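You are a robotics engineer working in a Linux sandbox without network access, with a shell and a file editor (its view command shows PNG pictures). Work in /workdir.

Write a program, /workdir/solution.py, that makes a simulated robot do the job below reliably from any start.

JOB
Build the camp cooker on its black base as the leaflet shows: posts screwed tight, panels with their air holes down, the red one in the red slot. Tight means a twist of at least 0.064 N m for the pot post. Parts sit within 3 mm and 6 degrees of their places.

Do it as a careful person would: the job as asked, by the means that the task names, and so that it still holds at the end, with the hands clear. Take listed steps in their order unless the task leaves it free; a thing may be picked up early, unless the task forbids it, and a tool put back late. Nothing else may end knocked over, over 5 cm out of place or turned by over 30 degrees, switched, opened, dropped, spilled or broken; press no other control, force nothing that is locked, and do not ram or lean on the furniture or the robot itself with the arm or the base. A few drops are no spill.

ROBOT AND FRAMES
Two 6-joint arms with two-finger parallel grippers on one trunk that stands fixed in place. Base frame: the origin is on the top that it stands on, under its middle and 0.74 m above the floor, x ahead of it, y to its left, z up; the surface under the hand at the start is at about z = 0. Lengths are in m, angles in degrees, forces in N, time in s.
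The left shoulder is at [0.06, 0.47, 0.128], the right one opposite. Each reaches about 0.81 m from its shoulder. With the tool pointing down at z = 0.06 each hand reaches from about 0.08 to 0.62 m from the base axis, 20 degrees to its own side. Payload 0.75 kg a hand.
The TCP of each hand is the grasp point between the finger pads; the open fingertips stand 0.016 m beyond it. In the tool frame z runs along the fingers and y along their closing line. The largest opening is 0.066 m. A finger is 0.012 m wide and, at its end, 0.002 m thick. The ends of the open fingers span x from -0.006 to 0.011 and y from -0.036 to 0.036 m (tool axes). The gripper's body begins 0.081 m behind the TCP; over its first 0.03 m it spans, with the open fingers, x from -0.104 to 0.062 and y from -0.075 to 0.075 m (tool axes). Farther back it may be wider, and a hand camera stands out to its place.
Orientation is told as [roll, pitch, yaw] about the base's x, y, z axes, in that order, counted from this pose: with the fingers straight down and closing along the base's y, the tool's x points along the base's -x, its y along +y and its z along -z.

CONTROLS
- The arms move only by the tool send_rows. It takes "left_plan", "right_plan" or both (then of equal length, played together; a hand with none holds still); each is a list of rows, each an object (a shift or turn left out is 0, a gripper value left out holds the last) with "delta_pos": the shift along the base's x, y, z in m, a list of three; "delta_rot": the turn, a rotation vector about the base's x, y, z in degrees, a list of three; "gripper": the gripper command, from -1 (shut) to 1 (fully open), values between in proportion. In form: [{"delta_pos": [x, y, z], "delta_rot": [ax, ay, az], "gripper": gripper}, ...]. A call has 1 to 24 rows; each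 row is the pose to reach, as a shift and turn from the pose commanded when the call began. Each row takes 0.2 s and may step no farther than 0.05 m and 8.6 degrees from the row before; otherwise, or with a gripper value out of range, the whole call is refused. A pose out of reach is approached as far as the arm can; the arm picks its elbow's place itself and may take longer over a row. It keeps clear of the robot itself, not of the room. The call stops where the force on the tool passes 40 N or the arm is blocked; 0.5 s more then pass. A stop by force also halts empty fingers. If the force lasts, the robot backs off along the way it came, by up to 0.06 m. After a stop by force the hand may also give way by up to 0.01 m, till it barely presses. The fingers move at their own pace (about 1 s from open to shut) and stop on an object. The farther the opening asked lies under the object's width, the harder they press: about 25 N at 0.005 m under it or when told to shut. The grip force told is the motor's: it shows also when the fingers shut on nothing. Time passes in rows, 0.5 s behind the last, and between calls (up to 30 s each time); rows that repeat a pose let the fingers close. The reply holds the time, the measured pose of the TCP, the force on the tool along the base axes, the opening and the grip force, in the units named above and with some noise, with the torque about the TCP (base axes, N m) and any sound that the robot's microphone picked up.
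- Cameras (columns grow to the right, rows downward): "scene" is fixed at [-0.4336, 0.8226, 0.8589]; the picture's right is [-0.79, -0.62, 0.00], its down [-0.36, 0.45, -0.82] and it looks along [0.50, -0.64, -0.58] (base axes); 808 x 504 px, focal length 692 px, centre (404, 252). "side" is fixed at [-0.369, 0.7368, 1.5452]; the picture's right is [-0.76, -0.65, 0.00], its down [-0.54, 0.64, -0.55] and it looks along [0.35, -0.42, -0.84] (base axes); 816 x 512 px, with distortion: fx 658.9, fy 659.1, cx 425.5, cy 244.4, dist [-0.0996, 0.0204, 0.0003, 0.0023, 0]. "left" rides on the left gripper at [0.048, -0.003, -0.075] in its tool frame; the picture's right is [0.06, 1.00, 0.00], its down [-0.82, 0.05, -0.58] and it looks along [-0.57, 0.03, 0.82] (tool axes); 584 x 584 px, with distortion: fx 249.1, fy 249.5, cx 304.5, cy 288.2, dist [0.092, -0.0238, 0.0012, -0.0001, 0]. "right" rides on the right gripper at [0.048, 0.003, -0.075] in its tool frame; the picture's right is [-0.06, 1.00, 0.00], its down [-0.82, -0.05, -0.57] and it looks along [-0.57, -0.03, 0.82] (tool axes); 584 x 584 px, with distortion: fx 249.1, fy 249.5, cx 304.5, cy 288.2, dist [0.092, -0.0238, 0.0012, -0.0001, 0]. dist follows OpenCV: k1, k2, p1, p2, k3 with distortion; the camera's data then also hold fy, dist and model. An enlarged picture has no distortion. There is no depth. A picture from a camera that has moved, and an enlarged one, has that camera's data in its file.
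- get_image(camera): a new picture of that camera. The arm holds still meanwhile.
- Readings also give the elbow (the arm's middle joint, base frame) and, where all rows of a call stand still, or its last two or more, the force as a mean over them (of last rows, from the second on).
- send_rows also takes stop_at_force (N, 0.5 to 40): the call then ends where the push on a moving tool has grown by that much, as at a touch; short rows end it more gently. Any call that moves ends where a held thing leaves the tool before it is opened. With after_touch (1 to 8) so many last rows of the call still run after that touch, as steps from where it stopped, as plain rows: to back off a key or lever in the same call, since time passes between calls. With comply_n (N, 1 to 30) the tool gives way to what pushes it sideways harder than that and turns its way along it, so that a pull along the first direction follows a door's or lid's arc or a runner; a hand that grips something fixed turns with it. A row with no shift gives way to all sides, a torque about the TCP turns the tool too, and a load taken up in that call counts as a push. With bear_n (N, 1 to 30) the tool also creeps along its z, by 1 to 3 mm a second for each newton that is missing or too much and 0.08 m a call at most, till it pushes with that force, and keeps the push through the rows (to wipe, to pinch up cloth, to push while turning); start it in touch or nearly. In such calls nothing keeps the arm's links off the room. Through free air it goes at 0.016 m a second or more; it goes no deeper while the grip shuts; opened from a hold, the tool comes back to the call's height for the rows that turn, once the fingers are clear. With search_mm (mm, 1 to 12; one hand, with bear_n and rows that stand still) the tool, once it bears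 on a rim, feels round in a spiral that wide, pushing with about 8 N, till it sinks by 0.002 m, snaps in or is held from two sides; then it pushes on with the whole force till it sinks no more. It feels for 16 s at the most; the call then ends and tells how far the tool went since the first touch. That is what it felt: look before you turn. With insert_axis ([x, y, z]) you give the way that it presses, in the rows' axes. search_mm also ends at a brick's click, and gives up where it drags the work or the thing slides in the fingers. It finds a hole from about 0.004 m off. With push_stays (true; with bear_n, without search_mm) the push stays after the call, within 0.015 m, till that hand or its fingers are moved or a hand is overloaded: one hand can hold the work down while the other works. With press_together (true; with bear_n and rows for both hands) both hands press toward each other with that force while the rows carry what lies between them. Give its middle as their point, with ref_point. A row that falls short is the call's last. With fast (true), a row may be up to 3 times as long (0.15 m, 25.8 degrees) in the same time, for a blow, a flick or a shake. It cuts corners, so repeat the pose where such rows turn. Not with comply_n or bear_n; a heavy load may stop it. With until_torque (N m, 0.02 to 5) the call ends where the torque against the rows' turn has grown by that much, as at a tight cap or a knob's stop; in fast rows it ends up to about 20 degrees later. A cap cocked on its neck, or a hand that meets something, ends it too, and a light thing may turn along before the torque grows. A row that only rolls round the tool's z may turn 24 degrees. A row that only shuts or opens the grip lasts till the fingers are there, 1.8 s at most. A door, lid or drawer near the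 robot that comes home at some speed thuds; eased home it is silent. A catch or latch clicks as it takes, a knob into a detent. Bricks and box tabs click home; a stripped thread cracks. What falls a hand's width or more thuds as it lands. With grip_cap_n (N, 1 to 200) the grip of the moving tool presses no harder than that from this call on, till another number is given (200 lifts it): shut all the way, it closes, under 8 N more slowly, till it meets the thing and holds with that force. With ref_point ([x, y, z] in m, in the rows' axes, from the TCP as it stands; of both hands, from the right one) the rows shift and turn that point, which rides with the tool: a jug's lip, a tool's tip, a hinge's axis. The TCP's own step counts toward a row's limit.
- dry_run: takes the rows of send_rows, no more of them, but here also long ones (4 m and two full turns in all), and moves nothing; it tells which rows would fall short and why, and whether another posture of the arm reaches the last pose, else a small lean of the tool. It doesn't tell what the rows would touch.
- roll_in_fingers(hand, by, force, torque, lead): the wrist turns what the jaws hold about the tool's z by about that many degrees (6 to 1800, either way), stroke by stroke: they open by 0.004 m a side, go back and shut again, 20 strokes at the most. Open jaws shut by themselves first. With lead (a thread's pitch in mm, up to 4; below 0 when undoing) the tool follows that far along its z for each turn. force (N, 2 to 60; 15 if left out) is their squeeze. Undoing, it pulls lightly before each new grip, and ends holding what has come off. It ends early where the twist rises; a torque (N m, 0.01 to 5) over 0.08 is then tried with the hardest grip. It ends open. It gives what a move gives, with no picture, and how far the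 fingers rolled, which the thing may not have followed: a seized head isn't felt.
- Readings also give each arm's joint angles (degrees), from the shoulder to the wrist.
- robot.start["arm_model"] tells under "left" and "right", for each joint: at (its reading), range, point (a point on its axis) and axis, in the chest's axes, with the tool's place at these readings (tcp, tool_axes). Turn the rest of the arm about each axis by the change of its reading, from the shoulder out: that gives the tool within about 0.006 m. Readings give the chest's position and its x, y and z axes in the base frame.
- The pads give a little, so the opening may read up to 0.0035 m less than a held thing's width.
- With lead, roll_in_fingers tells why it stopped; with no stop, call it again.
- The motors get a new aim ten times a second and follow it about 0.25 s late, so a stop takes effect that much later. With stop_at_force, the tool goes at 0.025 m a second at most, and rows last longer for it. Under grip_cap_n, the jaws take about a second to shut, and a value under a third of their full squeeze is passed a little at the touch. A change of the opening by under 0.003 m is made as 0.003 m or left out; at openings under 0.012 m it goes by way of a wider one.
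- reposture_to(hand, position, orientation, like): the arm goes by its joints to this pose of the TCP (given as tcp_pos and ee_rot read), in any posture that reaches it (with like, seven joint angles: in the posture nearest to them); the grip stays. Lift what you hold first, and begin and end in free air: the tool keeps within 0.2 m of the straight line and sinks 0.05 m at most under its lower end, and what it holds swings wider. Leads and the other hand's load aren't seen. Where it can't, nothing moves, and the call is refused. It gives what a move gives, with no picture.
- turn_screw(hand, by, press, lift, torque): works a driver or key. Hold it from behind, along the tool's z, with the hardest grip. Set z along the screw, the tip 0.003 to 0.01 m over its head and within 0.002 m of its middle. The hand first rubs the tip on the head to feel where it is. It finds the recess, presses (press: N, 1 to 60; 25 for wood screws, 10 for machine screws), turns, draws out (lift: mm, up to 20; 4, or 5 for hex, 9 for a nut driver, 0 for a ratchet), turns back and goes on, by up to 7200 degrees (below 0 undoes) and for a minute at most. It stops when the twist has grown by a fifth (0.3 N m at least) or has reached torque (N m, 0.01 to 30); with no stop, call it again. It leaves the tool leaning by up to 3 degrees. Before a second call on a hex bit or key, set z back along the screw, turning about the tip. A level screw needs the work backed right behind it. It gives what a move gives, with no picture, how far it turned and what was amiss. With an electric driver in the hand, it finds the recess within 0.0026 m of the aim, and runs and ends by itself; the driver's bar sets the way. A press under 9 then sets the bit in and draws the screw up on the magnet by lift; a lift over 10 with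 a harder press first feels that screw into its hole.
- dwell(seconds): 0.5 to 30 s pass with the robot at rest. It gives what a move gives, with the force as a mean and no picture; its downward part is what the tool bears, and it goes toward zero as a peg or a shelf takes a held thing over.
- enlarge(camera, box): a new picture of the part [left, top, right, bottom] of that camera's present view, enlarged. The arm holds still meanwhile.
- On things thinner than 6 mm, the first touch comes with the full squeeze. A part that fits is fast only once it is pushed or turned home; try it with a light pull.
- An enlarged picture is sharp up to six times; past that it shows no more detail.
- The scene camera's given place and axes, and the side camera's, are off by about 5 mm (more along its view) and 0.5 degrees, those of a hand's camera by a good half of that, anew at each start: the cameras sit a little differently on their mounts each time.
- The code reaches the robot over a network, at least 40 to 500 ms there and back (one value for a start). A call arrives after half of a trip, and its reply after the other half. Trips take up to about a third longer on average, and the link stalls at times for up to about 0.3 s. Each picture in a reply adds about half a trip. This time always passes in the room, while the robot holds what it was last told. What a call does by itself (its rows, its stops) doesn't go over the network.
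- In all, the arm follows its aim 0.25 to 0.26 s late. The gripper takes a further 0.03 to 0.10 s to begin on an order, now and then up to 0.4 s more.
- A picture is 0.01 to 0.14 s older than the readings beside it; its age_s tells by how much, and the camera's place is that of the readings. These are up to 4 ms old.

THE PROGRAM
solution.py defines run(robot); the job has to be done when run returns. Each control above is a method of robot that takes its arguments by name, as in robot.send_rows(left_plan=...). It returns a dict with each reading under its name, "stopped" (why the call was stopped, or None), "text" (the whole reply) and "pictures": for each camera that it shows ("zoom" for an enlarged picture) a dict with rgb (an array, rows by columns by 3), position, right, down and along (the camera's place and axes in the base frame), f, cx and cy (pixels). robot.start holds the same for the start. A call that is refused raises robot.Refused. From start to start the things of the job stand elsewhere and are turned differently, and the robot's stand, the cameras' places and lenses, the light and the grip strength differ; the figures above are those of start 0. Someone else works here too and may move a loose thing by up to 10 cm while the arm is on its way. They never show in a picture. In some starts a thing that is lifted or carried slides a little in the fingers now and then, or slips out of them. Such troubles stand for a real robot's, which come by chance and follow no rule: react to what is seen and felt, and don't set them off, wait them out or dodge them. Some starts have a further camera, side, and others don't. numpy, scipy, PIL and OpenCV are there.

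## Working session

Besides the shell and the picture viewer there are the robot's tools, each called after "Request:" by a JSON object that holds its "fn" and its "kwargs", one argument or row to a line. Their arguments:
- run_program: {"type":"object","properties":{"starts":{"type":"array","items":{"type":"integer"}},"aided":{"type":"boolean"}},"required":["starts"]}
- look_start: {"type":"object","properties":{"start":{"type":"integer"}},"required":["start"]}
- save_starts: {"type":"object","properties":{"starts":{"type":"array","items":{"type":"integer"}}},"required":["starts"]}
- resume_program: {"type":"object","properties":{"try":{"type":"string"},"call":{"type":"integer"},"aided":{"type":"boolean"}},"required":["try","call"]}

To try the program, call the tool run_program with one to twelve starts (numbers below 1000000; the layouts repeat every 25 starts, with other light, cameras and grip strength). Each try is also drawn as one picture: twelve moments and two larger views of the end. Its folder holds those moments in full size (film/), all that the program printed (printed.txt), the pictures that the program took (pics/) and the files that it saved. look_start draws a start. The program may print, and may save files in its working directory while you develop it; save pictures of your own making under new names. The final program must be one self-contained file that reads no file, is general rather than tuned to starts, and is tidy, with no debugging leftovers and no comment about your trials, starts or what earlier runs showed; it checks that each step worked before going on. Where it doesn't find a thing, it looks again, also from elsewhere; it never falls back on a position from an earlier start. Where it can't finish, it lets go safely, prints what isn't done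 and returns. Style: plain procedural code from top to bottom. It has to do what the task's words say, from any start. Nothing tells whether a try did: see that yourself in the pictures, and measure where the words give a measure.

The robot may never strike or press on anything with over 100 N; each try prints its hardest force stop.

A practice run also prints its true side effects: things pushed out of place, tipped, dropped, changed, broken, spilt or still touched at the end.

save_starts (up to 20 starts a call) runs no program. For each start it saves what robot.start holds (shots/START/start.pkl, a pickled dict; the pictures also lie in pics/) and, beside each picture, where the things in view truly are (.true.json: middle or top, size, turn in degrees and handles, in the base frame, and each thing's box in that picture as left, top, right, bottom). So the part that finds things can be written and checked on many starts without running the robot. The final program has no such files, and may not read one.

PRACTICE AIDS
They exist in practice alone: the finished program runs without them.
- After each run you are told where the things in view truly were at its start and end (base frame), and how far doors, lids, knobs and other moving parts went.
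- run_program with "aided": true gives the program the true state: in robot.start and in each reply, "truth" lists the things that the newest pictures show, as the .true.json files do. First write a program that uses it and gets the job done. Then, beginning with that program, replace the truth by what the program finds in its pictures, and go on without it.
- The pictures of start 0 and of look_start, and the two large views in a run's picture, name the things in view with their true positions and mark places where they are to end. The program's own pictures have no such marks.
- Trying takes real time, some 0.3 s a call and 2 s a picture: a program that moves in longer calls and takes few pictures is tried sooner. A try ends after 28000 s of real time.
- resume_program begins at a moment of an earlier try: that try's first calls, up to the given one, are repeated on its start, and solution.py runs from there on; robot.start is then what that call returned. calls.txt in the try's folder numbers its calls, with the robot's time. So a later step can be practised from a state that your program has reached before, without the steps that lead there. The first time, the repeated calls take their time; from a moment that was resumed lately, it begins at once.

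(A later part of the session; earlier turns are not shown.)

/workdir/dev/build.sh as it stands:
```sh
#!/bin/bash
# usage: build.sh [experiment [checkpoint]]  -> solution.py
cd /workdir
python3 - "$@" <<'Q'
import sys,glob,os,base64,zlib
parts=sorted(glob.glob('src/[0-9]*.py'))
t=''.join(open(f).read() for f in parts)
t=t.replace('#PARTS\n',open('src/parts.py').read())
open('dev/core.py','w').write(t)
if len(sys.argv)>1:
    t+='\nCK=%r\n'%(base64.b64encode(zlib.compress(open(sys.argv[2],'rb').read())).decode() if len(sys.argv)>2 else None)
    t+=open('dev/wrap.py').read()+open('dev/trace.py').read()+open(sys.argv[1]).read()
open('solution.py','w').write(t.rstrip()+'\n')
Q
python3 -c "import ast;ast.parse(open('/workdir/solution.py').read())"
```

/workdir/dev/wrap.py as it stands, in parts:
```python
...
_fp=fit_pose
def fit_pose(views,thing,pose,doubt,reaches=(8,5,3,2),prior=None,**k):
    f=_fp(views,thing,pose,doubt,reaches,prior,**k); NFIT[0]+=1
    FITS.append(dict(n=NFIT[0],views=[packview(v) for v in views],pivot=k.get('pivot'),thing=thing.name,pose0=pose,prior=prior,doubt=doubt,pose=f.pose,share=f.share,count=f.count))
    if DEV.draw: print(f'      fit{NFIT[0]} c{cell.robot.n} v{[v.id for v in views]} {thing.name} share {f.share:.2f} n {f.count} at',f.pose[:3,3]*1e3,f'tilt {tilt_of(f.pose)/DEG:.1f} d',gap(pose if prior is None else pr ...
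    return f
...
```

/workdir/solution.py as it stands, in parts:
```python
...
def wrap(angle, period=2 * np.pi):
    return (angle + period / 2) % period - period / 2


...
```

```bash
cd /workdir && cat src/40_cal.py src/50_plan.py src/55_find.py
```

```text
# ---------------------------------------------------------------- calibration


def recalibrate(arm):
    """Fits the arm's unknowns to its sightings of the base and of its own fingers; the first arm also places the base."""
    def base_at(x):
        return cell.base @ shift(*x[24:26]) @ spin(x[26]) if len(x) > 24 else cell.base

    def errors(x):
        mount, base = true_mount(arm, x[:24]), base_at(x)
        parts = [x[:24] / arm.doubt, untwist(inv(arm.mount_seen.pose) @ arm.mount @ inv(mount)) @ arm.mount_seen.weight]
        for seen in arm.sightings:
            camera = true_tool(arm, seen.joints, x[:24], seen.torques) @ mount
            miss = untwist(inv(seen.base) @ inv(camera) @ base) @ seen.weight
            parts.append(miss / (1 + miss @ miss / 60) ** 0.25 if len(arm.sightings) > 4 else miss)
        return np.concatenate(parts)
    x = np.r_[arm.unknowns, np.zeros(3 if arm.sightings and not cell.anchored else 0)]
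    for _ in range(15):
        values, slopes = jacobian(errors, x)
        step = np.linalg.lstsq(slopes, values, rcond=None)[0]
        x = x - step
        if np.abs(step).max() < 1e-4:
            break
    arm.unknowns, cell.base = x[:24], base_at(x)


def weight_of(fit, floor):
    return np.linalg.cholesky(inv(fit.covariance + np.diag(floor ** 2)))


def calibrate_mount(arm):
    """Finds how the camera sits on the hand from the fingers at two openings."""
    views = []
    for width in (0.03, WIDEST):
        set_opening(arm, width)
        set_opening(arm, width)
        view = look(arm, apply(true_tool(arm), [(0, y, z) for y in (-0.04, 0.04) for z in (-0.015, 0.03)]))
        view.camera = arm.mount
        edges = [moved(shift(y=side * width / 2), FINGERS[side].edges) for side in (1, -1)]
        views.append((view, shape("finger", edges)))
    pose, doubt = np.eye(4), spread(3, 0.25)
    for view, fingers in views:
        if view is views[0][0]:
            pose = search_pose([view], fingers, pose, spread(8, 6, 9, 0, 0, 0), blur=3)
        fit = fit_pose([view], fingers, pose, doubt, prior=np.eye(4))
        pose = fit.pose
        if fit.share > 0.6:
            arm.mount_seen = SimpleNamespace(pose=fit.pose, weight=weight_of(fit, spread(0.15, 0.02)))
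    if arm.mount_seen is None:
        raise Trouble("the %s camera does not show its fingers" % arm.hand)
    recalibrate(arm)


def top_view(view, centre, z, half, step=MM):
    """The picture as it would look from straight above on the plane at height z; rows run along x."""
    offsets = np.arange(-half, half + step / 2, step)
    x, y = np.meshgrid(centre[0] + offsets, centre[1] + offsets, indexing="ij")
    points = np.stack([x, y, np.full_like(x, z)], -1)
    return sample(view.image, pixels(view, apply(inv(view.camera), points))), points


def find_base(view):
    """The base anywhere under the camera, as this view's uncalibrated place has it; None if it is not there."""
    image, points = top_view(view, view.tool[:2, 3], MAT + 0.02, 0.3)
    ridges = cv2.morphologyEx(image.max(2), cv2.MORPH_TOPHAT, np.ones((7, 7), np.uint8))
    ridges = cv2.GaussianBlur(ridges / (ridges + 25), (0, 0), 1.5)
    candidates = []
    for angle in np.arange(-30, 30, 3) * DEG:
        pattern = np.zeros((201, 201), np.float32)
        marks = np.round(apply(spin(angle), BASE.edges[:, :3]) / MM).astype(int) + 100
        pattern[marks[:, 0], marks[:, 1]] = 1
        match = cv2.matchTemplate(ridges, cv2.GaussianBlur(pattern, (0, 0), 2.5), cv2.TM_CCOEFF)
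        _, merit, _, (column, row) = cv2.minMaxLoc(match)
        candidates.append((merit, angle, row + 100, column + 100))
    _, angle, row, column = max(candidates)
    pose = shift(*points[row, column, :2], MAT) @ spin(angle)
    pose = search_pose([view], BASE, pose, spread(8, 8, 16, 8, 8, 4), tries=6000)
    slot = line((-SLOT_RADIUS, -0.03, 0.02), (-SLOT_RADIUS, 0.03, 0.02), 20)[:, :3]
    reds = [redness(view, apply(pose @ spin(k * 60 * DEG), slot)) for k in range(6)]
    pose = pose @ spin(np.argmax(reds) * 60 * DEG)
    fit = fit_pose([view], BASE, pose, spread(10, 4), reaches=(4, 3, 2, 2))
    return fit if fit.share > 0.6 and fit.count > 150 and max(reds) > 0.25 else None


def note_sighting(view, fit):
    arm = view.arm
    arm.sightings.append(SimpleNamespace(joints=view.joints, torques=weight_torques(arm, view.joints),
                                         base=inv(view.camera) @ fit.pose, weight=weight_of(fit, spread(0.12, 0.04))))
    recalibrate(arm)
    place_view(view)


def base_outline():
    return apply(cell.base, circle(0.092, 0.02, 12)[:, :3])


def viewpoint(target, heading, distance, lean=0.0, bank=0.0):
    """A hand pose from which the target shows in the middle of the picture's free half."""
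    pose = hand_pose((0, 0, 0), heading, lean, bank)
    return shift(*(target - apply(pose, [0.048 - 0.1 * distance, 0, distance - 0.075]))) @ pose


def within_reach(arm, pose, pivot, elbow=32):
    """The pose, swung about the pivot toward the shoulder or away from it as little as the arm needs."""
    axis = np.cross([0, 0, 1], unit((pivot - arm.shoulder) * [1, 1, 0]))
    for angle in sorted(range(-50, 31, 2), key=abs):
        swung = shift(*pivot) @ frame(turn(axis * angle * DEG)) @ shift(*-pivot) @ pose
        if posture(arm, swung, elbow) is not None:
            return swung
    raise Trouble("the %s hand cannot reach %s" % (arm.hand, pivot.round(3)))


def locate_base(arm):
    """Looks for the base from above, and sets the world frame by it if that is not yet done."""
    side = np.sign(arm.shoulder[1])
    first = np.array([0.33, 0.0, MAT]) if cell.base is None else cell.base[:3, 3]
    for offset in ((0, 0), (0.03, 0.08 * side), (-0.06, 0), (0.06, 0), (0, -0.08 * side), (0, 0.18 * side)):
        target = first + np.r_[offset, 0]
        travel(arm, within_reach(arm, viewpoint(target, bearing(target - arm.shoulder), 0.32), target))
        view = look(arm)
        fit = find_base(view)
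        if fit is not None:
            if cell.base is None:
                middle = apply(fit.pose, [0, 0, 0.02])
                cell.base = shift(middle[0], middle[1], MAT) @ spin(bearing(fit.pose[:3, 0]))
            return note_sighting(view, fit)
    raise Trouble("the base was not found")


def calibrate_arm(arm):
    """Sights the base from several postures to learn where the hand really is."""
    if cell.anchored:
        arm.doubt[:6] = spread(15, 15, 4, 0.8, 0.8, 1.5)
    calibrate_mount(arm)
    locate_base(arm)
    side = np.sign(arm.shoulder[1])
    for heading, distance, lean, bank in ((0, 0.2, 10, 0), (60, 0.22, 0, 10), (120, 0.24, 0, 15), (30, 0.32, 40, 0),
                                          (-30, 0.3, 40, 0), (-60, 0.22, 5, -10), (-120, 0.24, 0, -15)):
        centre = apply(cell.base, [0, 0, 0.02])
        pose = viewpoint(centre, bearing(centre - arm.shoulder) + side * heading * DEG, distance, lean * DEG, side * bank * DEG)
        travel(arm, within_reach(arm, pose, centre))
        view = look(arm, base_outline(), margin=25 if len(arm.sightings) < 4 else 8)
        guess = search_pose([view], BASE, cell.base, spread(14, 14, 10, 3, 3, 3) / len(arm.sightings) ** 0.5, blur=2, tries=4000)
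        fit = fit_pose([view], BASE, guess, spread(10, 4), reaches=(5, 3, 2, 2))
        if fit.share > 0.6:
            note_sighting(view, fit)
    if len(arm.sightings) < 5:
        raise Trouble("the %s camera saw too little of the base" % arm.hand)
    cell.anchored = True


# ---------------------------------------------------------------- grips


def pinch(point, heading=0.0, lean=0.0):
    """The tool's pose that has the middle of its pads on the point (millimetres, degrees)."""
    return hand_pose(np.array(point) * MM, heading * DEG, lean * DEG) @ shift(*-PAD)


def handling(thing, turns, grips, footprint, width, clear, entry, slack=4.0, squeeze=200):
    """How a kind of part is handled; lengths are in millimetres.

    turns: in how many turns about its axis it looks the same. grips: (tool pose, cost) in its frame.
    footprint: upright bars (end, end, radius, top) that enclose it. width, clear: the opening that holds it and the one
    that passes round it. entry: how far above its seat it first meets it. slack: how far beside its seat it may be let go.
    """
    vars(thing).update(turns=turns, grips=grips, width=width * MM, clear=clear * MM, entry=entry * MM, slack=slack * MM,
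                       squeeze=squeeze, top=footprint[0][3] * MM, height=max(bar[3] for bar in footprint) * MM,
                       footprint=[(np.r_[a, top] * MM, np.r_[b, top] * MM, r * MM) for a, b, r, top in footprint])


def disc(radius, top):
    return (0, 0), (0, 0), radius, top


def leaning(z, leans, offsets=(0,)):
    return [(pinch((x, 0, z), 0, lean), 0.06 * abs(lean) + 0.1 * abs(x)) for lean in leans for x in offsets]


def wall_grips(radius, z, azimuths, leans):
    return [(spin(azimuth * DEG) @ pinch((radius, 0, z), heading, lean), 0.08 * abs(lean))
            for azimuth in azimuths for heading in (90, -90) for lean in leans]


TABS = [(*apply(spin(k * DEG), [(52, -9, 0), (52, 9, 0)])[:, :2], 1.5, 22) for k in (60, 180, 300)]
handling(POST, 24, leaning(56, (0, 10, 16, 22, 30)), [disc(7.5, 70), disc(3, 83)], width=14.5, clear=36, entry=5.5)
handling(PAN, 72, wall_grips(33, 11.5, [0], (-5, 0, 5)), [disc(34, 16)], width=1.3, clear=18, entry=4.5, slack=2.2)
handling(STOVE, 24, leaning(23, (-18, -12, 0, 12, 18)), [disc(29.5, 44)], width=58, clear=66, entry=14, slack=1.5, squeeze=12)
handling(COVER, 24, leaning(11, (0, 10, 20)), [disc(18.5, 2), disc(6, 17)], width=12, clear=26, entry=5, slack=1.8)
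handling(RING, 3, wall_grips(51.8, 13.5, [60], (-12, 0, 12)), [disc(56, 4)] + TABS, width=2.6, clear=18, entry=13.5)
handling(TALL_PANEL, 2, leaning(77, range(-30, 31, 10)), [((-37, 0), (37, 0), 1.2, 85)], width=2, clear=22, entry=12)
handling(RED_PANEL, 2, leaning(39, (0, 15, 25, 35), (0, -12, -22)), [((-37, 0), (37, 0), 1.2, 45)],
         width=2, clear=20, entry=12, slack=1.8)
handling(POT, 1, wall_grips(40.3, 58, range(-120, 121, 30), (-12, 0, 12)), [disc(41, 70), ((-41, 0), (-67, 0), 3, 62)],
         width=1.5, clear=20, entry=19, slack=1.4)
handling(LID, 24, leaning(23, (0, 15, 25, 35)), [disc(43, 12), disc(8.5, 30)], width=17, clear=36, entry=8)
BASE.footprint = [(np.array([0, 0, 0.011]), np.array([0, 0, 0.011]), 0.1)] + [
    (*apply(spin(k * 60 * DEG), [(SLOT_RADIUS, -0.037, 0.022), (SLOT_RADIUS, 0.037, 0.022)]), 0.006) for k in range(6)]


def hand_points(opening):
    """Points all over the fingers, the gripper's body and its camera, in the tool's frame."""
    levels = np.array([(16.6, -1.5, 9, 2), (0, -7, 12, 8), (-20, -15, 17, 19), (-40, -23, 22, 27), (-48, -26, 30, 28),
                       (-60, -29, 33, 29)]) * MM
    points = []
    for z in np.linspace(levels[-1, 0], levels[0, 0], 14):
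        low, high, thick = (np.interp(-z, -levels[:, 0], levels[:, k]) for k in (1, 2, 3))
        points += [(x, side * (opening / 2 + y), z) for x in np.linspace(low, high, 7) for y in np.linspace(0, thick, 4)
                   for side in (1, -1)]
    body = [(x, y, z) for x in np.linspace(-0.104, 0.08, 8) for y in np.linspace(-0.075, 0.075, 6) for z in (-0.081, -0.14)]
    camera = [(0.048 + x, y, -0.072) for x in (-0.015, 0, 0.015) for y in (-0.018, 0, 0.018)]
    return np.array(points + body + camera)


def obstacles(but=None):
    """The upright bars that enclose the known parts, the held one and this one left out."""
    placed = [(part.thing, pose_of(part)) for part in cell.parts
              if part is not but and part.pose is not None and part.carrier in (None, "base")]
    placed.append((BASE, cell.base))
    return [(apply(pose, a), apply(pose, b), r) for thing, pose in placed for a, b, r in thing.footprint]


def clearances(points, bars):
    """How near the points come to the robot's trunk and to each bar."""
    rooms = [norm(points[:, :2], axis=1).min() - TRUNK]
    for a, b, radius in bars:
        along, offsets = (b - a)[:2], points[:, :2] - a[:2]
        offsets = offsets - np.clip(offsets @ along / (along @ along + 1e-12), 0, 1)[:, None] * along
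        rooms.append(np.maximum(np.hypot(*offsets.T) - radius, points[:, 2] - max(a[2], b[2])).min())
    return np.array(rooms)


def awkwardness(arm, tool, points, bars):
    """A cost of working at this pose: a stretched arm, little room, a far-turned wrist."""
    wrist = apply(tool, [0, 0, -0.2]) + [0, 0, 0.035] - arm.shoulder
    stretch = max(0.0, norm(wrist) - 0.572) / 0.01
    if stretch > 3.5:
        return np.inf
    crowding = np.exp(np.minimum(-clearances(apply(tool, points), bars) / 0.004, 4)).sum()
    return stretch ** 2 + 12 * crowding + abs(wrap(bearing(-tool[:3, 0]) - bearing(wrist))) / np.pi


def best_turn(arm, thing, pose, grip, points, bars):
    """Among the turns in which the thing looks the same, the pose that suits the grip best, and its cost."""
    bars = [bar for bar in bars if norm((bar[0] - pose[:3, 3])[:2]) < 0.16 + bar[2]]
    poses = [pose @ spin(2 * np.pi * k / thing.turns) for k in range(thing.turns)]
    costs = [awkwardness(arm, option @ grip, points, bars) for option in poses]
    for k in np.argsort(costs)[:12]:
        if costs[k] < np.inf and all(posture(arm, shift(z=z) @ poses[k] @ grip) is not None for z in (0, 0.035)):
            return poses[k], costs[k]
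    return pose, np.inf


def plan_move(part, seat, arms):
    """The arm and grip that take the part from where it is to the seat (base frame), or None."""
    thing, bars, plans = part.thing, obstacles(but=part), []
    taking, leaving = hand_points(thing.clear), hand_points(min(thing.width + 0.008, WIDEST))
    for arm in arms:
        for grip, cost in thing.grips:
            start, first = best_turn(arm, thing, pose_of(part), grip, taking, bars)
            if first < np.inf:
                end, second = best_turn(arm, thing, cell.base @ seat, grip, leaving, bars)
                plans.append(SimpleNamespace(arm=arm, grip=grip, start=start, seat=inv(cell.base) @ end, cost=cost + first + second))
    return min((plan for plan in plans if plan.cost < np.inf), key=lambda plan: plan.cost, default=None)


def aloft(arm, tool):
    """The pose raised till the hand and what it holds pass over everything."""
    points = [apply(part.pose, part.thing.edges[:, :3] * [1, 1, 0]) for part in cell.parts if part.carrier == arm.hand]
    points = apply(tool, np.concatenate(points + [[(0, 0, TIP)]]))
    lowest = points[points[:, 2].argmin()]
    tops = [max(a[2], b[2]) for a, b, _ in obstacles()] if cell.base is not None else []
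    rise = max(0.0, max(tops + [MAT + TALL_PANEL.height]) + 0.02 - lowest[2])
    raised = shift(z=rise) @ tool
    return raised if posture(arm, raised) is not None else within_reach(arm, raised, lowest + [0, 0, rise], elbow=22)


def carry(arm, goal):
    """Goes up, across and down to the goal."""
    here = true_tool(arm)
    if norm(gap(here, goal)[:2]) < 0.015 and norm(gap(here, goal)[3:]) < 20 * DEG:
        return travel(arm, goal)
    stops = [stop for stop, end in ((aloft(arm, here), here), (aloft(arm, goal), goal)) if stop[2, 3] > end[2, 3] + 0.003]
    travel(arm, *stops, goal)


def park(arm):
    side = np.sign(arm.shoulder[1])
    carry(arm, hand_pose((0.30, 0.36 * side, 0.22), -side * 30 * DEG))


def take_turn(arm):
    """Gets the other arm out of this one's way."""
    for other in cell.arms:
        if other is not arm and true_tool(other)[1, 3] * np.sign(other.shoulder[1]) < 0.3:
            park(other)


# ---------------------------------------------------------------- finding the parts

BENCH = (0.08, 0.5), (-0.47, 0.52)


def panel_sketch(panel, bright, half):
    """A panel from afar: its top edge shines as a broad stripe."""
    edges = [line((-0.033, side * half, panel.top), (0.033, side * half, panel.top), 20, -side * bright) for side in (1, -1)]
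    edges += [line((x, 0, 0.014), (x, 0, panel.top - 0.005), 10) for x in (-0.038, 0.038)]
    return shape(panel.name, edges)


SKETCHES = {"tall panel": panel_sketch(TALL_PANEL, 1, 0.003), "red panel": panel_sketch(RED_PANEL, 0, 0.002)}


def nearest_views(views, point, count):
    """The views that have the point in their picture, the nearest first."""
    views = [view for view in views if in_picture(view, pixels(view, apply(inv(view.camera), point)), -30)]
    return sorted(views, key=lambda view: norm(view.camera[:3, 3] - point))[:count]


def scan(views, thing, centre, reach):
    """Upright poses within reach of the centre at which the views show edges like the thing's, the best first."""
    sketch, side, found = SKETCHES.get(thing.name, thing), 0.048, []
    grid = np.array([(x, y, 0) for x in np.arange(0, side, 0.004) for y in np.arange(0, side, 0.004)])
    for corner in [(x, y, MAT) for x in np.arange(*BENCH[0], side) for y in np.arange(*BENCH[1], side)]:
        middle = corner + grid.mean(0)
        near = nearest_views(views, middle, 4) if norm((middle - centre)[:2]) < reach else []
        for yaw in np.arange(0, 180, 10) * DEG if thing.turns == 2 else [0.0]:
            poses, merit = np.tile(spin(yaw), (len(grid), 1, 1)), np.zeros(len(grid))
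            poses[:, :3, 3] = corner + grid
            for view in near:
                edges = own_edges(sketch, apply(spin(-yaw), view.camera[:3, 3] - middle))
                merit += np.maximum(agreement(view, poses, edges[::len(edges) // 40 + 1], 1.6), 0) ** 2
            found += [(merit[k], poses[k]) for k in np.argsort(-merit)[:4] if merit[k] > 0]
    return [pose for _, pose in sorted(found, key=lambda entry: -entry[0])]


def likeness(views, thing, pose):
    """How well the views bear the pose out, from 0 to 1."""
    if thing.turns == 2:
        top_edge = apply(pose, line((-0.03, 0, thing.top - 0.002), (0.03, 0, thing.top - 0.002), 15)[:, :3])
        if (max(redness(view, top_edge) for view in views) > 0.4) != (thing is RED_PANEL):
            return 0.0
    shown = [(view, showing(view, thing, pose)) for view in views]
    total = sum(len(edges) * agreement(view, pose[None], edges, 0.8)[0] for view, edges in shown if len(edges))
    return total / (sum(len(edges) for _, edges in shown) + 15)


def examine(views, thing, pose):
    """Works a rough pose out fully. Gives its likeness and the pose."""
    views, pivot = nearest_views(views, pose[:3, 3], 3), shift(z=thing.top)
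    if not views:
        return 0.0, pose
    span = spread(18, 5, 3, 7, 2, 7) if thing.turns == 2 else spread(7, 7, 9, *[7 if thing.top > 0.04 else 16] * 2, 0)
    pose = search_pose(views, thing, pose, span, 1.3, 3000, pivot)
    if thing.turns in (1, 3):
        turned = [pose @ spin(yaw) for yaw in np.arange(0, 360 / thing.turns, 3) * DEG]
        pose = max(turned, key=lambda option: likeness(views, thing, option))
    pose = fit_pose(views, thing, pose, loose_doubt(thing), (3, 2, 2), pivot=pivot).pose
    return likeness(views, thing, pose), pose


def loose_doubt(thing):
    return spread(4, 4, 3, 4, 4, 4 if thing.turns < 6 else 0.01)


def is_free(thing, pose):
    """Whether a thing at this pose would stand clear of the base and of the parts already known."""
    a, b, radius = thing.footprint[0]
    return clearances(apply(pose, np.linspace(a, b, 5)) * [1, 1, 0], obstacles()).min() > max(radius - 0.012, 0.008)


def find(views, thing, centre=np.zeros(3), reach=1.0):
    """Gives poses to the missing parts of one kind, as far as the views show them."""
    missing = [part for part in cell.parts if part.thing is thing and part.pose is None]
    rough, examined = scan(views, thing, centre, reach) if missing else [], {}
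    for part in missing:
        chosen = []
        for k, pose in enumerate(rough):
            if len(chosen) < 6 and all(norm(pose[:2, 3] - rough[j][:2, 3]) > 0.025 for j in chosen) and is_free(thing, pose):
                chosen.append(k)
        examined.update({k: examine(views, thing, rough[k]) for k in chosen if k not in examined})
        merit, pose = max((entry for entry in examined.values() if is_free(thing, entry[1])), key=lambda entry: entry[0], default=(0, None))
        if merit < (0.3 if thing is POST or thing.turns == 2 else 0.38):
            return
        if thing.turns == 2:
            top = apply(pose, [0, 0, thing.top])
            pose = shift(top[0], top[1], MAT) @ spin(bearing(pose[:3, 0]))
        part.pose, part.carrier = pose, None


def look_down(arm, spot, swing=0.0):
    """A wide picture of the mat round the spot."""
    target = np.r_[spot[:2], MAT]
    carry(arm, within_reach(arm, viewpoint(target, bearing(target - arm.shoulder) + swing, 0.32, -10 * DEG), target))
    return look(arm)


def survey(arm, swing=0.0):
    """Pictures of this arm's half of the mat."""
    side = np.sign(arm.shoulder[1])
    take_turn(arm)
    set_opening(arm, WIDEST)
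    return [look_down(arm, (x, y * side), swing) for x, y in ((0.2, 0.08), (0.36, 0.15), (0.36, 0.34), (0.19, 0.34))]


def look_for(part, spot):
    """Looks for a part round the spot where it was last, then all over the mat from new sides."""
    part.pose, part.carrier = None, None
    if spot is not None:
        arm = min(cell.arms, key=lambda arm: norm(arm.shoulder - spot))
        take_turn(arm)
        set_opening(arm, WIDEST)
        find([look_down(arm, spot, swing * DEG) for swing in (-40, 40)], part.thing, spot, 0.17)
    for swing in (25, -25):
        if part.pose is None:
            find([view for arm in cell.arms for view in survey(arm, swing * DEG)], part.thing)
    if part.pose is None:
        raise Trouble("the %s was not found" % part.thing.name)
```

```bash
cd /workdir && cat src/60_move.py src/70_job.py dev/x3.py dev/trace.py
```

```text
# ---------------------------------------------------------------- taking and putting


def sight_base(arm):
    """Notes where the base is now; it slides a little when it is worked on."""
    view = look(arm, base_outline(), margin=4)
    guess = search_pose([view], BASE, cell.base, spread(4, 4, 0.5, 0, 0, 3), blur=2, tries=800)
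    fit = fit_pose([view], BASE, guess, spread(2, 2, 1, 0.3, 0.3, 1), reaches=(5, 3, 2, 2))
    if fit.share > 0.55 and fit.count > 25:
        cell.base = shift(*fit.pose[:3, 3]) @ spin(bearing(fit.pose[:3, 0]))


def sight_standing(arm, thing, pose, off, views):
    """Adds a close view of a part that should stand within so many millimetres of the pose. Gives its pose, or None."""
    views.append(look(arm, apply(pose, thing.edges[:, :3]), margin=25))
    pivot, doubt, prior = shift(z=thing.top), loose_doubt(thing), None
    if thing.turns != 2:
        span = spread(off + 4, off + 4, 3 * len(views), 2 + off / 2, 2 + off / 2, (4 + 2 * off) * (thing.turns < 6))
    elif len(views) > 1:
        span = spread(off + 3, off + 8, 7, 8, 10, 2 + off)
    else:
        pivot, span = shift(z=0.005), spread(3 + 1.5 * off, 1.5 * off, 0, 8, 0, 1 + off)
        doubt, prior = span + spread(0.3, 0.15), pose
    guess = search_pose(views, thing, pose, span, 2, 6000, pivot)
    fit = fit_pose(views, thing, guess, doubt, (6, 4, 3, 2), prior, pivot)
    return fit.pose if fit.share > 0.55 else None


def step_aside(arm, target):
    """Moves the camera to see the target from another side."""
    ahead, now = bearing(target - arm.shoulder), bearing(-true_tool(arm)[:3, 0])
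    heading = ahead - np.copysign(60 * DEG, wrap(now - ahead))
    carry(arm, aloft(arm, within_reach(arm, viewpoint(target, heading, 0.16, 10 * DEG), target)))


def check_grip(arm, thing):
    if not max(0.4 * MM, thing.width - 0.005) < arm.opening < thing.width + 0.003:
        raise Lost("the %s is not in the fingers" % thing.name)


def sight_held(arm, part):
    """Notes how the part sits in the fingers; it may have slid."""
    thing, pose = part.thing, pose_of(part)
    check_grip(arm, thing)
    view, pivot = look(arm, apply(pose, thing.edges[:, :3])), inv(part.pose) @ shift(*PAD)
    play = spread(1, 0.4, 1, 0.3, 2, 0.5) if thing.turns == 2 else spread(1.5, 1, 1.5, 3, 3, 2)
    best = fit_pose([view], thing, pose, play, (5, 4, 3, 2), pivot=pivot)
    for span in (play * [3, 2, 3, 1, 2, 1], play * [5, 2, 8, 2, 8, 2]):
        if best.share < 0.8:
            guess = search_pose([view], thing, pose, span, 1.5, 5000, pivot)
            fit = fit_pose([view], thing, guess, span, (4, 3, 2), pose, pivot)
            best = fit if fit.share > best.share + 0.08 else best
    if best.share > 0.5:
        part.pose = inv(view.tool) @ best.pose


def clear_of(thing, grip):
    """How far above the grip the fingertips are clear of the part."""
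    return max(0.03, thing.height + 0.014 - apply(grip, [0, 0, TIP])[2])


def take(plan, part):
    """Grips the part and lifts it clear."""
    arm, thing, pose = plan.arm, part.thing, plan.start
    lift = shift(z=clear_of(thing, plan.grip))
    take_turn(arm)
    set_opening(arm, thing.clear)
    goal = pose @ plan.grip
    for _ in range(3):
        carry(arm, lift @ goal)
        pose = sight_standing(arm, thing, pose, 4, [])
        if pose is None:
            raise Lost("the %s is not where it was" % thing.name)
        part.pose, part.carrier = pose, None
        if thing.turns == 2:
            pose = righted(pose @ shift(z=thing.top - 0.015)) @ shift(z=0.015 - thing.top)
        goal = pose @ plan.grip
        if norm(gap(true_tool(arm), goal)[:2]) < 0.005:
            break
    creep(arm, goal, learn=0.5)
    settle(arm, goal)
    x, y, z = apply(inv(true_tool(arm)) @ goal, PAD) - PAD
    if norm([x, y, z]) > 0.005:
        creep(arm, lift @ goal)
        raise Trouble("the fingers did not get round the %s" % thing.name)
    set_opening(arm, 0, grip_cap_n=thing.squeeze)
    part.pose, part.carrier = shift(x, 0, z) @ inv(plan.grip), arm.hand
    check_grip(arm, thing)
    creep(arm, shift(z=0.03) @ goal, pace=0.008)
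    sight_held(arm, part)


def off_seat(thing, pose, seat):
    """How far beside and above its seat a part is: a panel by its middle, a round part by its rim."""
    mark = [0, 0, thing.top / 2 if thing.turns == 2 else thing.top]
    offset = apply(pose, mark) - apply(seat, mark)
    return norm(offset[:2]), offset[2]


def put(plan, part):
    """Sets the held part into its seat. Where it lands on a rim it is lifted and tried again, a little to one side."""
    arm, thing = plan.arm, part.thing

    def goal(height, aside=(0, 0)):
        return shift(*aside, height) @ cell.base @ plan.seat @ inv(part.pose)
    hover, blocked = thing.entry + 0.005, 0
    carry(arm, goal(thing.entry + 0.016))
    for attempt in range(16):
        sight_base(arm)
        sight_held(arm, part)
        aside = 0.0007 * max(0, blocked - 1) ** 0.5 * spin(2.4 * blocked)[:2, 0]
        creep(arm, goal(hover, aside), learn=0.6)
        settle(arm, goal(hover, aside), part.pose[:3, 3], 1.3 * MM, 2)
        if thing.entry > 0.01 and hover > thing.entry:
            creep(arm, goal(thing.entry - 0.007, aside), learn=0)
        if off_seat(thing, pose_of(part), cell.base @ plan.seat)[1] < thing.entry - 0.002 or thing.entry < 0.01:
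            creep(arm, goal(-0.002, aside), learn=0)
        sight_held(arm, part)
        beside, above = off_seat(thing, pose_of(part), cell.base @ plan.seat)
        if above > max(0.0034, 0.3 * thing.entry):
            blocked, hover = blocked + 1, thing.entry + 0.005
        elif beside > thing.slack + 0.1 * MM * attempt:
            hover = 0.005
        else:
            return
        creep(arm, goal(hover + 0.003, aside), learn=0.6)
    raise Trouble("the %s did not go into its seat" % thing.name)


def release(plan, part):
    """Takes the push off, opens the fingers and draws them away.

    A tall panel cannot stand by itself and would sag right across its slot, so it is left leaning lightly on the outer wall.
    """
    arm, thing = plan.arm, part.thing
    if thing is TALL_PANEL:
        seat = cell.base @ shift(*0.003 * unit(plan.seat[:2, 3]), 0.002) @ plan.seat
        creep(arm, seat @ inv(part.pose), learn=0)
        settle(arm, seat @ inv(part.pose), PAD, 1.0 * MM, 4)
    else:
        creep(arm, shift(z=0.001) @ true_tool(arm), learn=0)
    here = true_tool(arm)
    part.pose, part.carrier = inv(cell.base) @ pose_of(part), "base"
    set_opening(arm, min(WIDEST, thing.width + 0.012))
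    creep(arm, shift(z=clear_of(thing, plan.grip)) @ here, pace=0.008)


def sits_well(part, seat):
    thing = part.thing
    beside, above = off_seat(thing, part.pose, seat)
    turned = abs(wrap(bearing(part.pose[:3, 0]) - bearing(seat[:3, 0]), 2 * np.pi / thing.turns)) * (thing.turns < 6)
    tilted = tilt_of(part.pose) > (3.6 if thing is TALL_PANEL else 5) * DEG
    return beside < 2.5 * MM and abs(above) < 2.3 * MM and turned < 4 * DEG and not tilted


def is_seated(arm, part, seat):
    """Sights the part on the base and tells whether it sits as it should; in doubt it looks from a second side too."""
    thing, views = part.thing, []
    expected = seat if thing.turns == 2 else righted(part.pose @ shift(z=thing.top)) @ shift(z=-thing.top)
    for off in (0, 6):
        if views:
            step_aside(arm, apply(cell.base @ expected, [0, 0, thing.top]))
        sight_base(arm)
        pose = sight_standing(arm, thing, cell.base @ expected, off, views)
        if pose is not None:
            part.pose = inv(cell.base) @ pose
            if sits_well(part, seat):
                return True
    if pose is None:
        raise Lost("the %s does not show in its seat" % thing.name)
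    return False


# ---------------------------------------------------------------- screwing

STROKE = 310 * DEG


def screwing_grip(arm, part, roll):
    """The hand upright on the post, its wrist rolled so far clockwise from the middle."""
    spot = np.r_[apply(cell.base, part.seat[:3, 3])[:2], cell.base[2, 3] + PLATE + 0.058]
    joints = posture(arm, hand_pose(spot, bearing(spot - arm.shoulder)) @ shift(*-PAD), elbow=16)
    if joints is None:
        raise Trouble("the %s hand cannot reach the post" % arm.hand)
    return hand_pose(spot, bearing(spot - arm.shoulder)) @ spin(roll - joints[5] * arm.clockwise) @ shift(*-PAD)


def roll_to(arm, part, roll, step=22 * DEG, **options):
    """Rolls the hand round the post. Tells whether it got there."""
    first, path = arm.joints[5] * arm.clockwise, [arm.joints]
    for angle in np.linspace(first, roll, int(abs(roll - first) / step) + 2)[1:]:
        path.append(solve_joints(arm, screwing_grip(arm, part, angle), path[-1]))
    return send_path(arm, path[1:], 0.5 * ("until_torque" not in options), fast=step > 8 * DEG, **options)


def grip_post(arm, part, roll):
    """Opens, rolls back and takes the post anew in the middle of the pads."""
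    set_opening(arm, 0.03)
    roll_to(arm, part, roll)
    sight_base(arm)
    settle(arm, screwing_grip(arm, part, roll), PAD, 1.5 * MM, 2)
    set_opening(arm, 0, grip_cap_n=POST.squeeze)
    check_grip(arm, POST)


def screw(part):
    """Screws a post that stands on its stud down, stroke by stroke, till the fingers slip on it."""
    arm = min(cell.arms, key=lambda arm: norm(arm.shoulder - pose_of(part)[:3, 3]))
    take_turn(arm)
    set_opening(arm, 0.03)
    carry(arm, shift(z=0.048) @ screwing_grip(arm, part, 0))
    if not is_seated(arm, part, part.seat):
        raise Trouble("the post does not stand on its stud")
    carry(arm, shift(z=0.048) @ screwing_grip(arm, part, 0))
    creep(arm, screwing_grip(arm, part, 0))
    tight = False
    for _ in range(12):
        grip_post(arm, part, -STROKE / 2)
        if roll_to(arm, part, STROKE / 2, until_torque=0.08):
            continue
        grip_post(arm, part, -25 * DEG)
        roll_to(arm, part, 25 * DEG, 5 * DEG, until_torque=0.25)
        tight = cell.reading[arm.hand + "_moment"][2] > 0.09 and arm.opening > POST.width - 0.0015
        if tight:
            break
    set_opening(arm, 0.03)
    creep(arm, shift(z=0.048) @ screwing_grip(arm, part, arm.joints[5] * arm.clockwise), pace=0.008)
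    part.pose = shift(z=-THREAD) @ part.seat
    if not (tight and is_seated(arm, part, shift(z=-THREAD) @ part.seat)):
        raise Trouble("the post did not get tight")


# ---------------------------------------------------------------- the job

THREAD = 0.004
KIT = [RING, POT, LID, STOVE, PAN, COVER] + [POST] * 3 + [TALL_PANEL] * 5 + [RED_PANEL]


def stud(angle):
    return spin(angle * DEG) @ shift(STUD_RADIUS, 0, PLATE + THREAD)


def slot(angle):
    return spin(angle * DEG) @ shift(SLOT_RADIUS, 0, PLATE) @ spin(90 * DEG)


def prepare(robot):
    """Calibrates both arms on the base and finds the parts."""
    cell.robot, cell.base, cell.anchored = robot, None, False
    cell.parts = [SimpleNamespace(thing=thing, pose=None, carrier=None, seat=None) for thing in KIT]
    cell.left, cell.right = cell.arms = [new_arm(robot.start, hand) for hand in ("left", "right")]
    take_reading(robot.start)
    views = []
    for arm in cell.arms:
        arm.lens = make_view(arm, robot.start["pictures"][arm.hand])
    for arm in (cell.right, cell.left):
        take_turn(arm)
        calibrate_arm(arm)
        views += survey(arm)
    for thing in {thing.name: thing for thing in KIT}.values():
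        find(views, thing)


def relay_plan(part, seat):
    """Where no one arm can do the move: the best first leg to an empty slot, from which the other arm can go on."""
    before, options = (part.pose, part.carrier), []
    for stopover in [slot(angle) for angle in range(0, 360, 60)] if part.thing.turns == 2 else []:
        if all(other.seat is None or norm((other.seat - stopover)[:3, 3]) > 0.01 for other in cell.parts):
            first = plan_move(part, stopover, cell.arms)
            part.pose, part.carrier = stopover, "base"
            second = first and plan_move(part, seat, cell.arms)
            part.pose, part.carrier = before
            options += [(first.cost + second.cost, first)] if second else []
    if not options:
        raise Trouble("no hand can bring the %s to its seat" % part.thing.name)
    return min(options, key=lambda option: option[0])[1]


def let_go(arm):
    """Opens the fingers and lifts them clear."""
    set_opening(arm, min(WIDEST, arm.opening + 0.016))
    carry(arm, aloft(arm, true_tool(arm)))


def fit_part(thing, seat, host=None):
    """Brings a loose part of this kind to its seat (base frame); on a host it follows the host's real place most of the way."""
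    loose = [part for part in cell.parts if part.thing is thing and part.seat is None]
    part = min(loose, key=lambda part: np.inf if part.pose is None else norm(gap(pose_of(part), cell.base)[:2]))
    aim = seat
    if host is not None:
        under = next(other for other in cell.parts if other.thing is host)
        aim = shift(*0.7 * apply(under.pose, [0, 0, host.top])[:2]) @ seat
    if part.pose is None:
        look_for(part, None)
    for attempt in range(7):
        direct = plan_move(part, aim, cell.arms)
        plan = direct or relay_plan(part, aim)
        try:
            take(plan, part)
            put(plan, part)
            release(plan, part)
            if is_seated(plan.arm, part, seat if direct else plan.seat) and direct:
                part.seat = seat
                return
        except Lost as trouble:
            print(trouble)
            spot = pose_of(part)[:3, 3]
            part.pose, part.carrier = None, None
            let_go(plan.arm)
            look_for(part, spot)
        except Trouble as trouble:
            print(trouble)
            if part.carrier == plan.arm.hand:
                raise
    raise Trouble("the %s would not stay in its seat" % thing.name)


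def screw_post(angle):
    screw(next(part for part in cell.parts if part.seat is not None and np.allclose(part.seat, stud(angle))))


STEPS = [("post at %d degrees" % angle, fit_part, POST, stud(angle)) for angle in (-120, 0, 120)]
STEPS += [("tightening the post at %d degrees" % angle, screw_post, angle) for angle in (-120, 0, 120)]
STEPS += [("pan", fit_part, PAN, shift(z=PLATE)),
          ("stove", fit_part, STOVE, shift(z=PLATE + 0.0024), PAN),
          ("cover", fit_part, COVER, shift(z=PLATE + 0.0424), STOVE),
          ("ring", fit_part, RING, shift(z=PLATE + 0.07))]
STEPS += [("tall panel at %d degrees" % angle, fit_part, TALL_PANEL, slot(angle)) for angle in (-60, -120, 0, 60, 120)]
STEPS += [("red panel", fit_part, RED_PANEL, slot(180)),
          ("pot", fit_part, POT, shift(z=PLATE + 0.074) @ spin(90 * DEG)),
          ("lid", fit_part, LID, shift(z=PLATE + 0.136), POT)]


def run(robot):
    steps = list(STEPS)
    try:
        prepare(robot)
        while steps:
            _, action, *arguments = steps[0]
            action(*arguments)
            steps.pop(0)
    except (Trouble, robot.Refused) as trouble:
        print("Stopped: %s. Not done: %s." % (trouble, ", ".join(step[0] for step in steps)))
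    for arm in cell.arms:
        park(arm)
def body(robot):
    k=0
    try:
        if CK: k=restore(robot)['k']
        else:
            prepare(robot); say('missing',[p.thing.name for p in cell.parts if p.pose is None]); checkpoint('00',k=0)
        while k<min(len(STEPS),LAST):
            print('==',STEPS[k][0],now()); STEPS[k][1](*STEPS[k][2:]); k+=1; checkpoint('%02d'%k,k=k)
    except (Trouble,robot.Refused) as e:
        say('STOPPED at',k,STEPS[k][0],now(),repr(e)); traceback.print_exc(file=TR); return
    for arm in cell.arms: park(arm)
    say('finished',now())
LAST=99
def run(robot): dev_run(robot,body)
# ---- whole-job tracing
import builtins
TR=open('trace.txt','w')
def print(*a,**k):
    k.pop('file',None); builtins.print(*a,**k,file=TR,flush=True)
def say(*a): print(*a); builtins.print(*a)
def now(): return f'c{cell.robot.n} t{cell.reading["clock"]:.0f}'
def F(x): return '['+' '.join(f'{v:.1f}' for v in x)+']'
def err(arm,goal,p): return (gap(true_tool(arm)@shift(*p),goal@shift(*p))*S6)
def _wrap(name,after=None,before=None):
    f=globals()[name]
    def g(*a,**k):
        if before: before(*a,**k)
        r=f(*a,**k)
        if after: after(r,*a,**k)
        return r
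    globals()[name]=g
def _moved(tag):
    def h(r,arm,goal,*a,**k):
        p=a[0] if tag=='settle' and a else PAD
        print(f'   {tag:6s} {now()} off',F(-err(arm,goal,p)),'z %.1f'%(true_tool(arm)[2,3]*1e3),'F',F(arm.force))
    return h
_wrap('creep',_moved('creep')); _wrap('settle',_moved('settle'))
_wrap('set_opening',lambda r,arm,w,**k: print(f'   grip   {now()} {w*1e3:.0f} -> {arm.opening*1e3:.1f} {cell.reading[arm.hand+"_finger_force"]}N'))
_wrap('roll_to',lambda r,arm,part,roll,*a,**k: print(f'   roll   {now()} to {roll/DEG:.0f} at {arm.joints[5]*arm.clockwise/DEG:.0f} off',F(-err(arm,screwing_grip(arm,part,arm.joints[5]*arm.clockwise),PAD)),f'open {arm.opening*1e3:.1f} F',F(arm.force),'Mz',cell.reading[arm.hand+'_moment'][2]))
_wrap('take',before=lambda plan,part: print(f' take {part.thing.name} {now()} {plan.arm.hand} cost {plan.cost:.1f} at',F(plan.start[:3,3]*1e3),'grip',F(apply(plan.grip,PAD)*1e3),f'lean {180-tilt_of(plan.grip)/DEG:.0f}'))
_wrap('put',before=lambda plan,part: print(f' put {now()}',F(plan.seat[:3,3]*1e3)))
_wrap('release',before=lambda plan,part: print(f' release {now()}'))
_wrap('look_for',before=lambda part,spot: say(f' look_for {part.thing.name} {now()}',spot),after=lambda r,part,spot: say('   found',F(part.pose[:3,3]*1e3),f'tilt {tilt_of(part.pose)/DEG:.0f}'))
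_wrap('off_seat',lambda r,thing,pose,seat: print(f'   off_seat beside {r[0]*1e3:.1f} above {r[1]*1e3:.1f} tilt {tilt_of(pose)/DEG:.1f}'))
_wrap('is_seated',lambda r,arm,part,seat: (print(f' seated {r} {now()}'),rel(part.thing,seat)))
_wrap('examine',lambda r,views,thing,pose: print(f'   examine {thing.name} {r[0]:.2f}',F(r[1][:3,3]*1e3)))
NAMES={'pot post':POST,'priming pan':PAN,'red can stove':STOVE,'copper filler cover':COVER,'pot ring':RING,'tall windscreen panel':TALL_PANEL,'low windscreen panel':RED_PANEL,'blue brew pot':POT,'blue brew lid':LID}
def rel(name,seat):
    b=[t for t in cell.robot.truth or [] if t['name']=='cooker base']
    if not b: return
    B=shift(*b[0]['centre'][:2],MAT)@spin((b[0]['yaw']+90)*DEG); T=[t for t in cell.robot.truth if NAMES.get(t['name']) is name]
    if T:
        t=min(T,key=lambda t:norm(apply(inv(B),t['centre'])[:2]-seat[:2,3])); print('   TRUTH',name.name,F((apply(inv(B),t['centre'])-seat[:3,3]-[0,0,t['size'][2]/2])*1e3),'yaw',t['yaw'],'tilt',t['tilt'],'base',b[0]['centre'],b[0]['yaw'],'panels',[x['tilt'] for x in cell.robot.truth if 'panel' in x['name'] and x['foot_top_z'][0]>0.015])
```

```bash
cd /workdir && python3 - <<'Q'
s=open('dev/wrap.py').read()
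s=s.replace("def fit_pose(views,thing,pose,doubt,reaches=(8,5,3,2),prior=None,**k):\n    f=_fp(views,thing,pose,doubt,reaches,prior,**k)","def fit_pose(views,thing,pose,doubt,reaches=(8,5,3,2),prior=None,pivot=np.eye(4)):\n    f=_fp(views,thing,pose,doubt,reaches,prior,pivot)").replace("pivot=k.get('pivot')","pivot=pivot")
open('dev/wrap.py','w').write(s)
Q
dev/build.sh dev/e18.py && grep -n "def fit_pose" solution.py
```

```text
620:def fit_pose(views, thing, pose, doubt, reaches=(8, 5, 3, 2), prior=None, pivot=np.eye(4)):
1496:def fit_pose(views,thing,pose,doubt,reaches=(8,5,3,2),prior=None,pivot=np.eye(4)):
```

Request:
{"fn": "run_program", "kwargs": {
  "starts": [101,102,104],
  "aided": true
}}

```text
start 101: the program ran to its end; ended at 1324 s after 541 calls; force stops 0; side effects: none; picture: runs/030_start101/film.png
truly, at the start (base frame, m): priming pan middle [0.143, -0.043, 0.008], turned 12.0 degrees; red can stove middle [0.443, -0.225, 0.032], turned -54.0 degrees; copper filler cover middle [0.34, -0.22, 0.018], turned -90.0 degrees; pot ring middle [0.217, -0.352, 0.02], turned -160.0 degrees; blue brew pot middle [0.41, -0.36, 0.044], turned -90.0 degrees; blue brew lid middle [0.254, 0.338, 0.024], turned -74.0 degrees; low windscreen panel middle [0.4, 0.1, 0.032], turned 0.0 degrees; tall windscreen panel middle [0.4, 0.147, 0.052], turned 0.0 degrees; tall windscreen panel middle [0.4, 0.192, 0.052], turned 0.0 degrees; tall windscreen panel middle [0.4, 0.237, 0.052], turned 0.0 degrees; tall windscreen panel middle [0.4, 0.282, 0.052], turned 0.0 degrees; tall windscreen panel middle [0.4, 0.327, 0.052], turned 0.0 degrees; pot post middle [0.265, 0.095, 0.051], turned -90.0 degrees; pot post middle [0.265, 0.15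, 0.051], turned -90.0 degrees; pot post middle [0.265, 0.205, 0.051], turned -90.0 degrees; cooker base middle [0.335, -0.055, 0.02], turned -90.0 degrees
truly, at the end (base frame, m): priming pan middle [0.143, -0.043, 0.008], turned 12.0 degrees; red can stove middle [0.443, -0.225, 0.032], turned -54.0 degrees; copper filler cover middle [0.34, -0.22, 0.018], turned -90.0 degrees; pot ring middle [0.217, -0.352, 0.02], turned -160.0 degrees; blue brew pot middle [0.41, -0.359, 0.044], turned -90.0 degrees; blue brew lid middle [0.254, 0.338, 0.024], turned -74.0 degrees; low windscreen panel middle [0.4, 0.1, 0.032], turned 0.0 degrees; tall windscreen panel middle [0.376, 0.017, 0.061], turned -30.0 degrees; tall windscreen panel middle [0.4, 0.195, 0.051], turned 0.0 degrees; tall windscreen panel middle [0.297, 0.012, 0.062], turned -149.0 degrees; tall windscreen panel middle [0.418, -0.055, 0.061], turned -90.0 degrees; tall windscreen panel middle [0.4, 0.33, 0.051], turned 0.0 degrees; pot post middle [0.265, 0.095, 0.051], turned -90.0 degrees; pot post middle [0.265, 0.15, 0.051], turned -90.0 degrees; pot post middle [0.265, 0.205, 0.051], turned -90.0 degrees; cooker base middle [0.335, -0.055, 0.02], turned -90.0 degrees

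start 102: the program ran to its end; ended at 1111 s after 534 calls; force stops 0; side effects: none; picture: runs/030_start102/film.png
truly, at the start (base frame, m): priming pan middle [0.164, -0.205, 0.013], turned 167.0 degrees; red can stove middle [0.416, -0.244, 0.032], turned -176.0 degrees; copper filler cover middle [0.346, -0.207, 0.018], turned -73.0 degrees; pot ring middle [0.241, -0.333, 0.02], turned -178.0 degrees; blue brew pot middle [0.41, -0.359, 0.044], turned -90.0 degrees; blue brew lid middle [0.175, 0.337, 0.022], turned 166.0 degrees; low windscreen panel middle [0.4, 0.1, 0.032], turned 0.0 degrees; tall windscreen panel middle [0.4, 0.148, 0.052], turned 0.0 degrees; tall windscreen panel middle [0.4, 0.193, 0.052], turned 0.0 degrees; tall windscreen panel middle [0.4, 0.238, 0.052], turned 0.0 degrees; tall windscreen panel middle [0.4, 0.283, 0.052], turned 0.0 degrees; tall windscreen panel middle [0.4, 0.328, 0.052], turned 0.0 degrees; pot post middle [0.265, 0.095, 0.051], turned -90.0 degrees; pot post middle [0.265, 0.15, 0.051], turned -90.0 degrees; pot post middle [0.265, 0.205, 0.051], turned -90.0 degrees; cooker base middle [0.335, -0.055, 0.02], turned -90.0 degrees
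truly, at the end (base frame, m): priming pan middle [0.163, -0.205, 0.013], turned 168.0 degrees; red can stove middle [0.416, -0.243, 0.032], turned -176.0 degrees; copper filler cover middle [0.346, -0.206, 0.018], turned -73.0 degrees; pot ring middle [0.241, -0.332, 0.02], turned -178.0 degrees; blue brew pot middle [0.41, -0.359, 0.044], turned -90.0 degrees; blue brew lid middle [0.174, 0.337, 0.022], turned 167.0 degrees; low windscreen panel middle [0.4, 0.101, 0.032], turned 0.0 degrees; tall windscreen panel middle [0.376, 0.017, 0.061], turned -30.0 degrees; tall windscreen panel middle [0.4, 0.195, 0.051], turned 0.0 degrees; tall windscreen panel middle [0.296, 0.013, 0.062], turned -149.0 degrees; tall windscreen panel middle [0.4, 0.285, 0.051], turned 0.0 degrees; tall windscreen panel middle [0.418, -0.055, 0.061], turned -90.0 degrees; pot post middle [0.265, 0.095, 0.051], turned -90.0 degrees; pot post middle [0.265, 0.15, 0.051], turned -90.0 degrees; pot post middle [0.265, 0.205, 0.051], turned -90.0 degrees; cooker base middle [0.335, -0.054, 0.02], turned -90.0 degrees

start 104: the program ran to its end; ended at 1093 s after 534 calls; force stops 0; side effects: none; picture: runs/030_start104/film.png
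truly, at the start (base frame, m): priming pan middle [0.192, -0.039, 0.017], turned -103.0 degrees; red can stove middle [0.43, -0.17, 0.032], turned -90.0 degrees; copper filler cover middle [0.351, -0.196, 0.018], turned 154.0 degrees; pot ring middle [0.215, -0.344, 0.02], turned 143.0 degrees; blue brew pot middle [0.41, -0.31, 0.044], turned -90.0 degrees; blue brew lid middle [0.227, 0.338, 0.024], turned -76.0 degrees; low windscreen panel middle [0.4, 0.15, 0.032], turned 0.0 degrees; tall windscreen panel middle [0.4, 0.197, 0.052], turned 0.0 degrees; tall windscreen panel middle [0.4, 0.242, 0.052], turned 0.0 degrees; tall windscreen panel middle [0.4, 0.287, 0.052], turned 0.0 degrees; tall windscreen panel middle [0.4, 0.332, 0.052], turned 0.0 degrees; tall windscreen panel middle [0.4, 0.377, 0.052], turned 0.0 degrees; pot post middle [0.265, 0.145, 0.051], turned -90.0 degrees; pot post middle [0.265, 0.2, 0.051], turned -90.0 degrees; pot post middle [0.265, 0.255, 0.051], turned -90.0 degrees; cooker base middle [0.335, -0.005, 0.02], turned -90.0 degrees
truly, at the end (base frame, m): priming pan middle [0.192, -0.038, 0.017], turned -103.0 degrees; red can stove middle [0.43, -0.169, 0.032], turned -90.0 degrees; copper filler cover middle [0.351, -0.195, 0.018], turned 154.0 degrees; pot ring middle [0.215, -0.343, 0.02], turned 143.0 degrees; blue brew pot middle [0.41, -0.309, 0.044], turned -90.0 degrees; blue brew lid middle [0.227, 0.339, 0.024], turned -76.0 degrees; low windscreen panel middle [0.4, 0.151, 0.032], turned 0.0 degrees; tall windscreen panel middle [0.375, 0.067, 0.061], turned -30.0 degrees; tall windscreen panel middle [0.293, 0.067, 0.061], turned -150.0 degrees; tall windscreen panel middle [0.417, -0.005, 0.061], turned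 -90.0 degrees; tall windscreen panel middle [0.4, 0.335, 0.051], turned 0.0 degrees; tall windscreen panel middle [0.4, 0.38, 0.051], turned 0.0 degrees; pot post middle [0.265, 0.146, 0.051], turned -90.0 degrees; pot post middle [0.265, 0.201, 0.051], turned -90.0 degrees; pot post middle [0.265, 0.256, 0.051], turned -90.0 degrees; cooker base middle [0.335, -0.004, 0.02], turned -90.0 degrees
```

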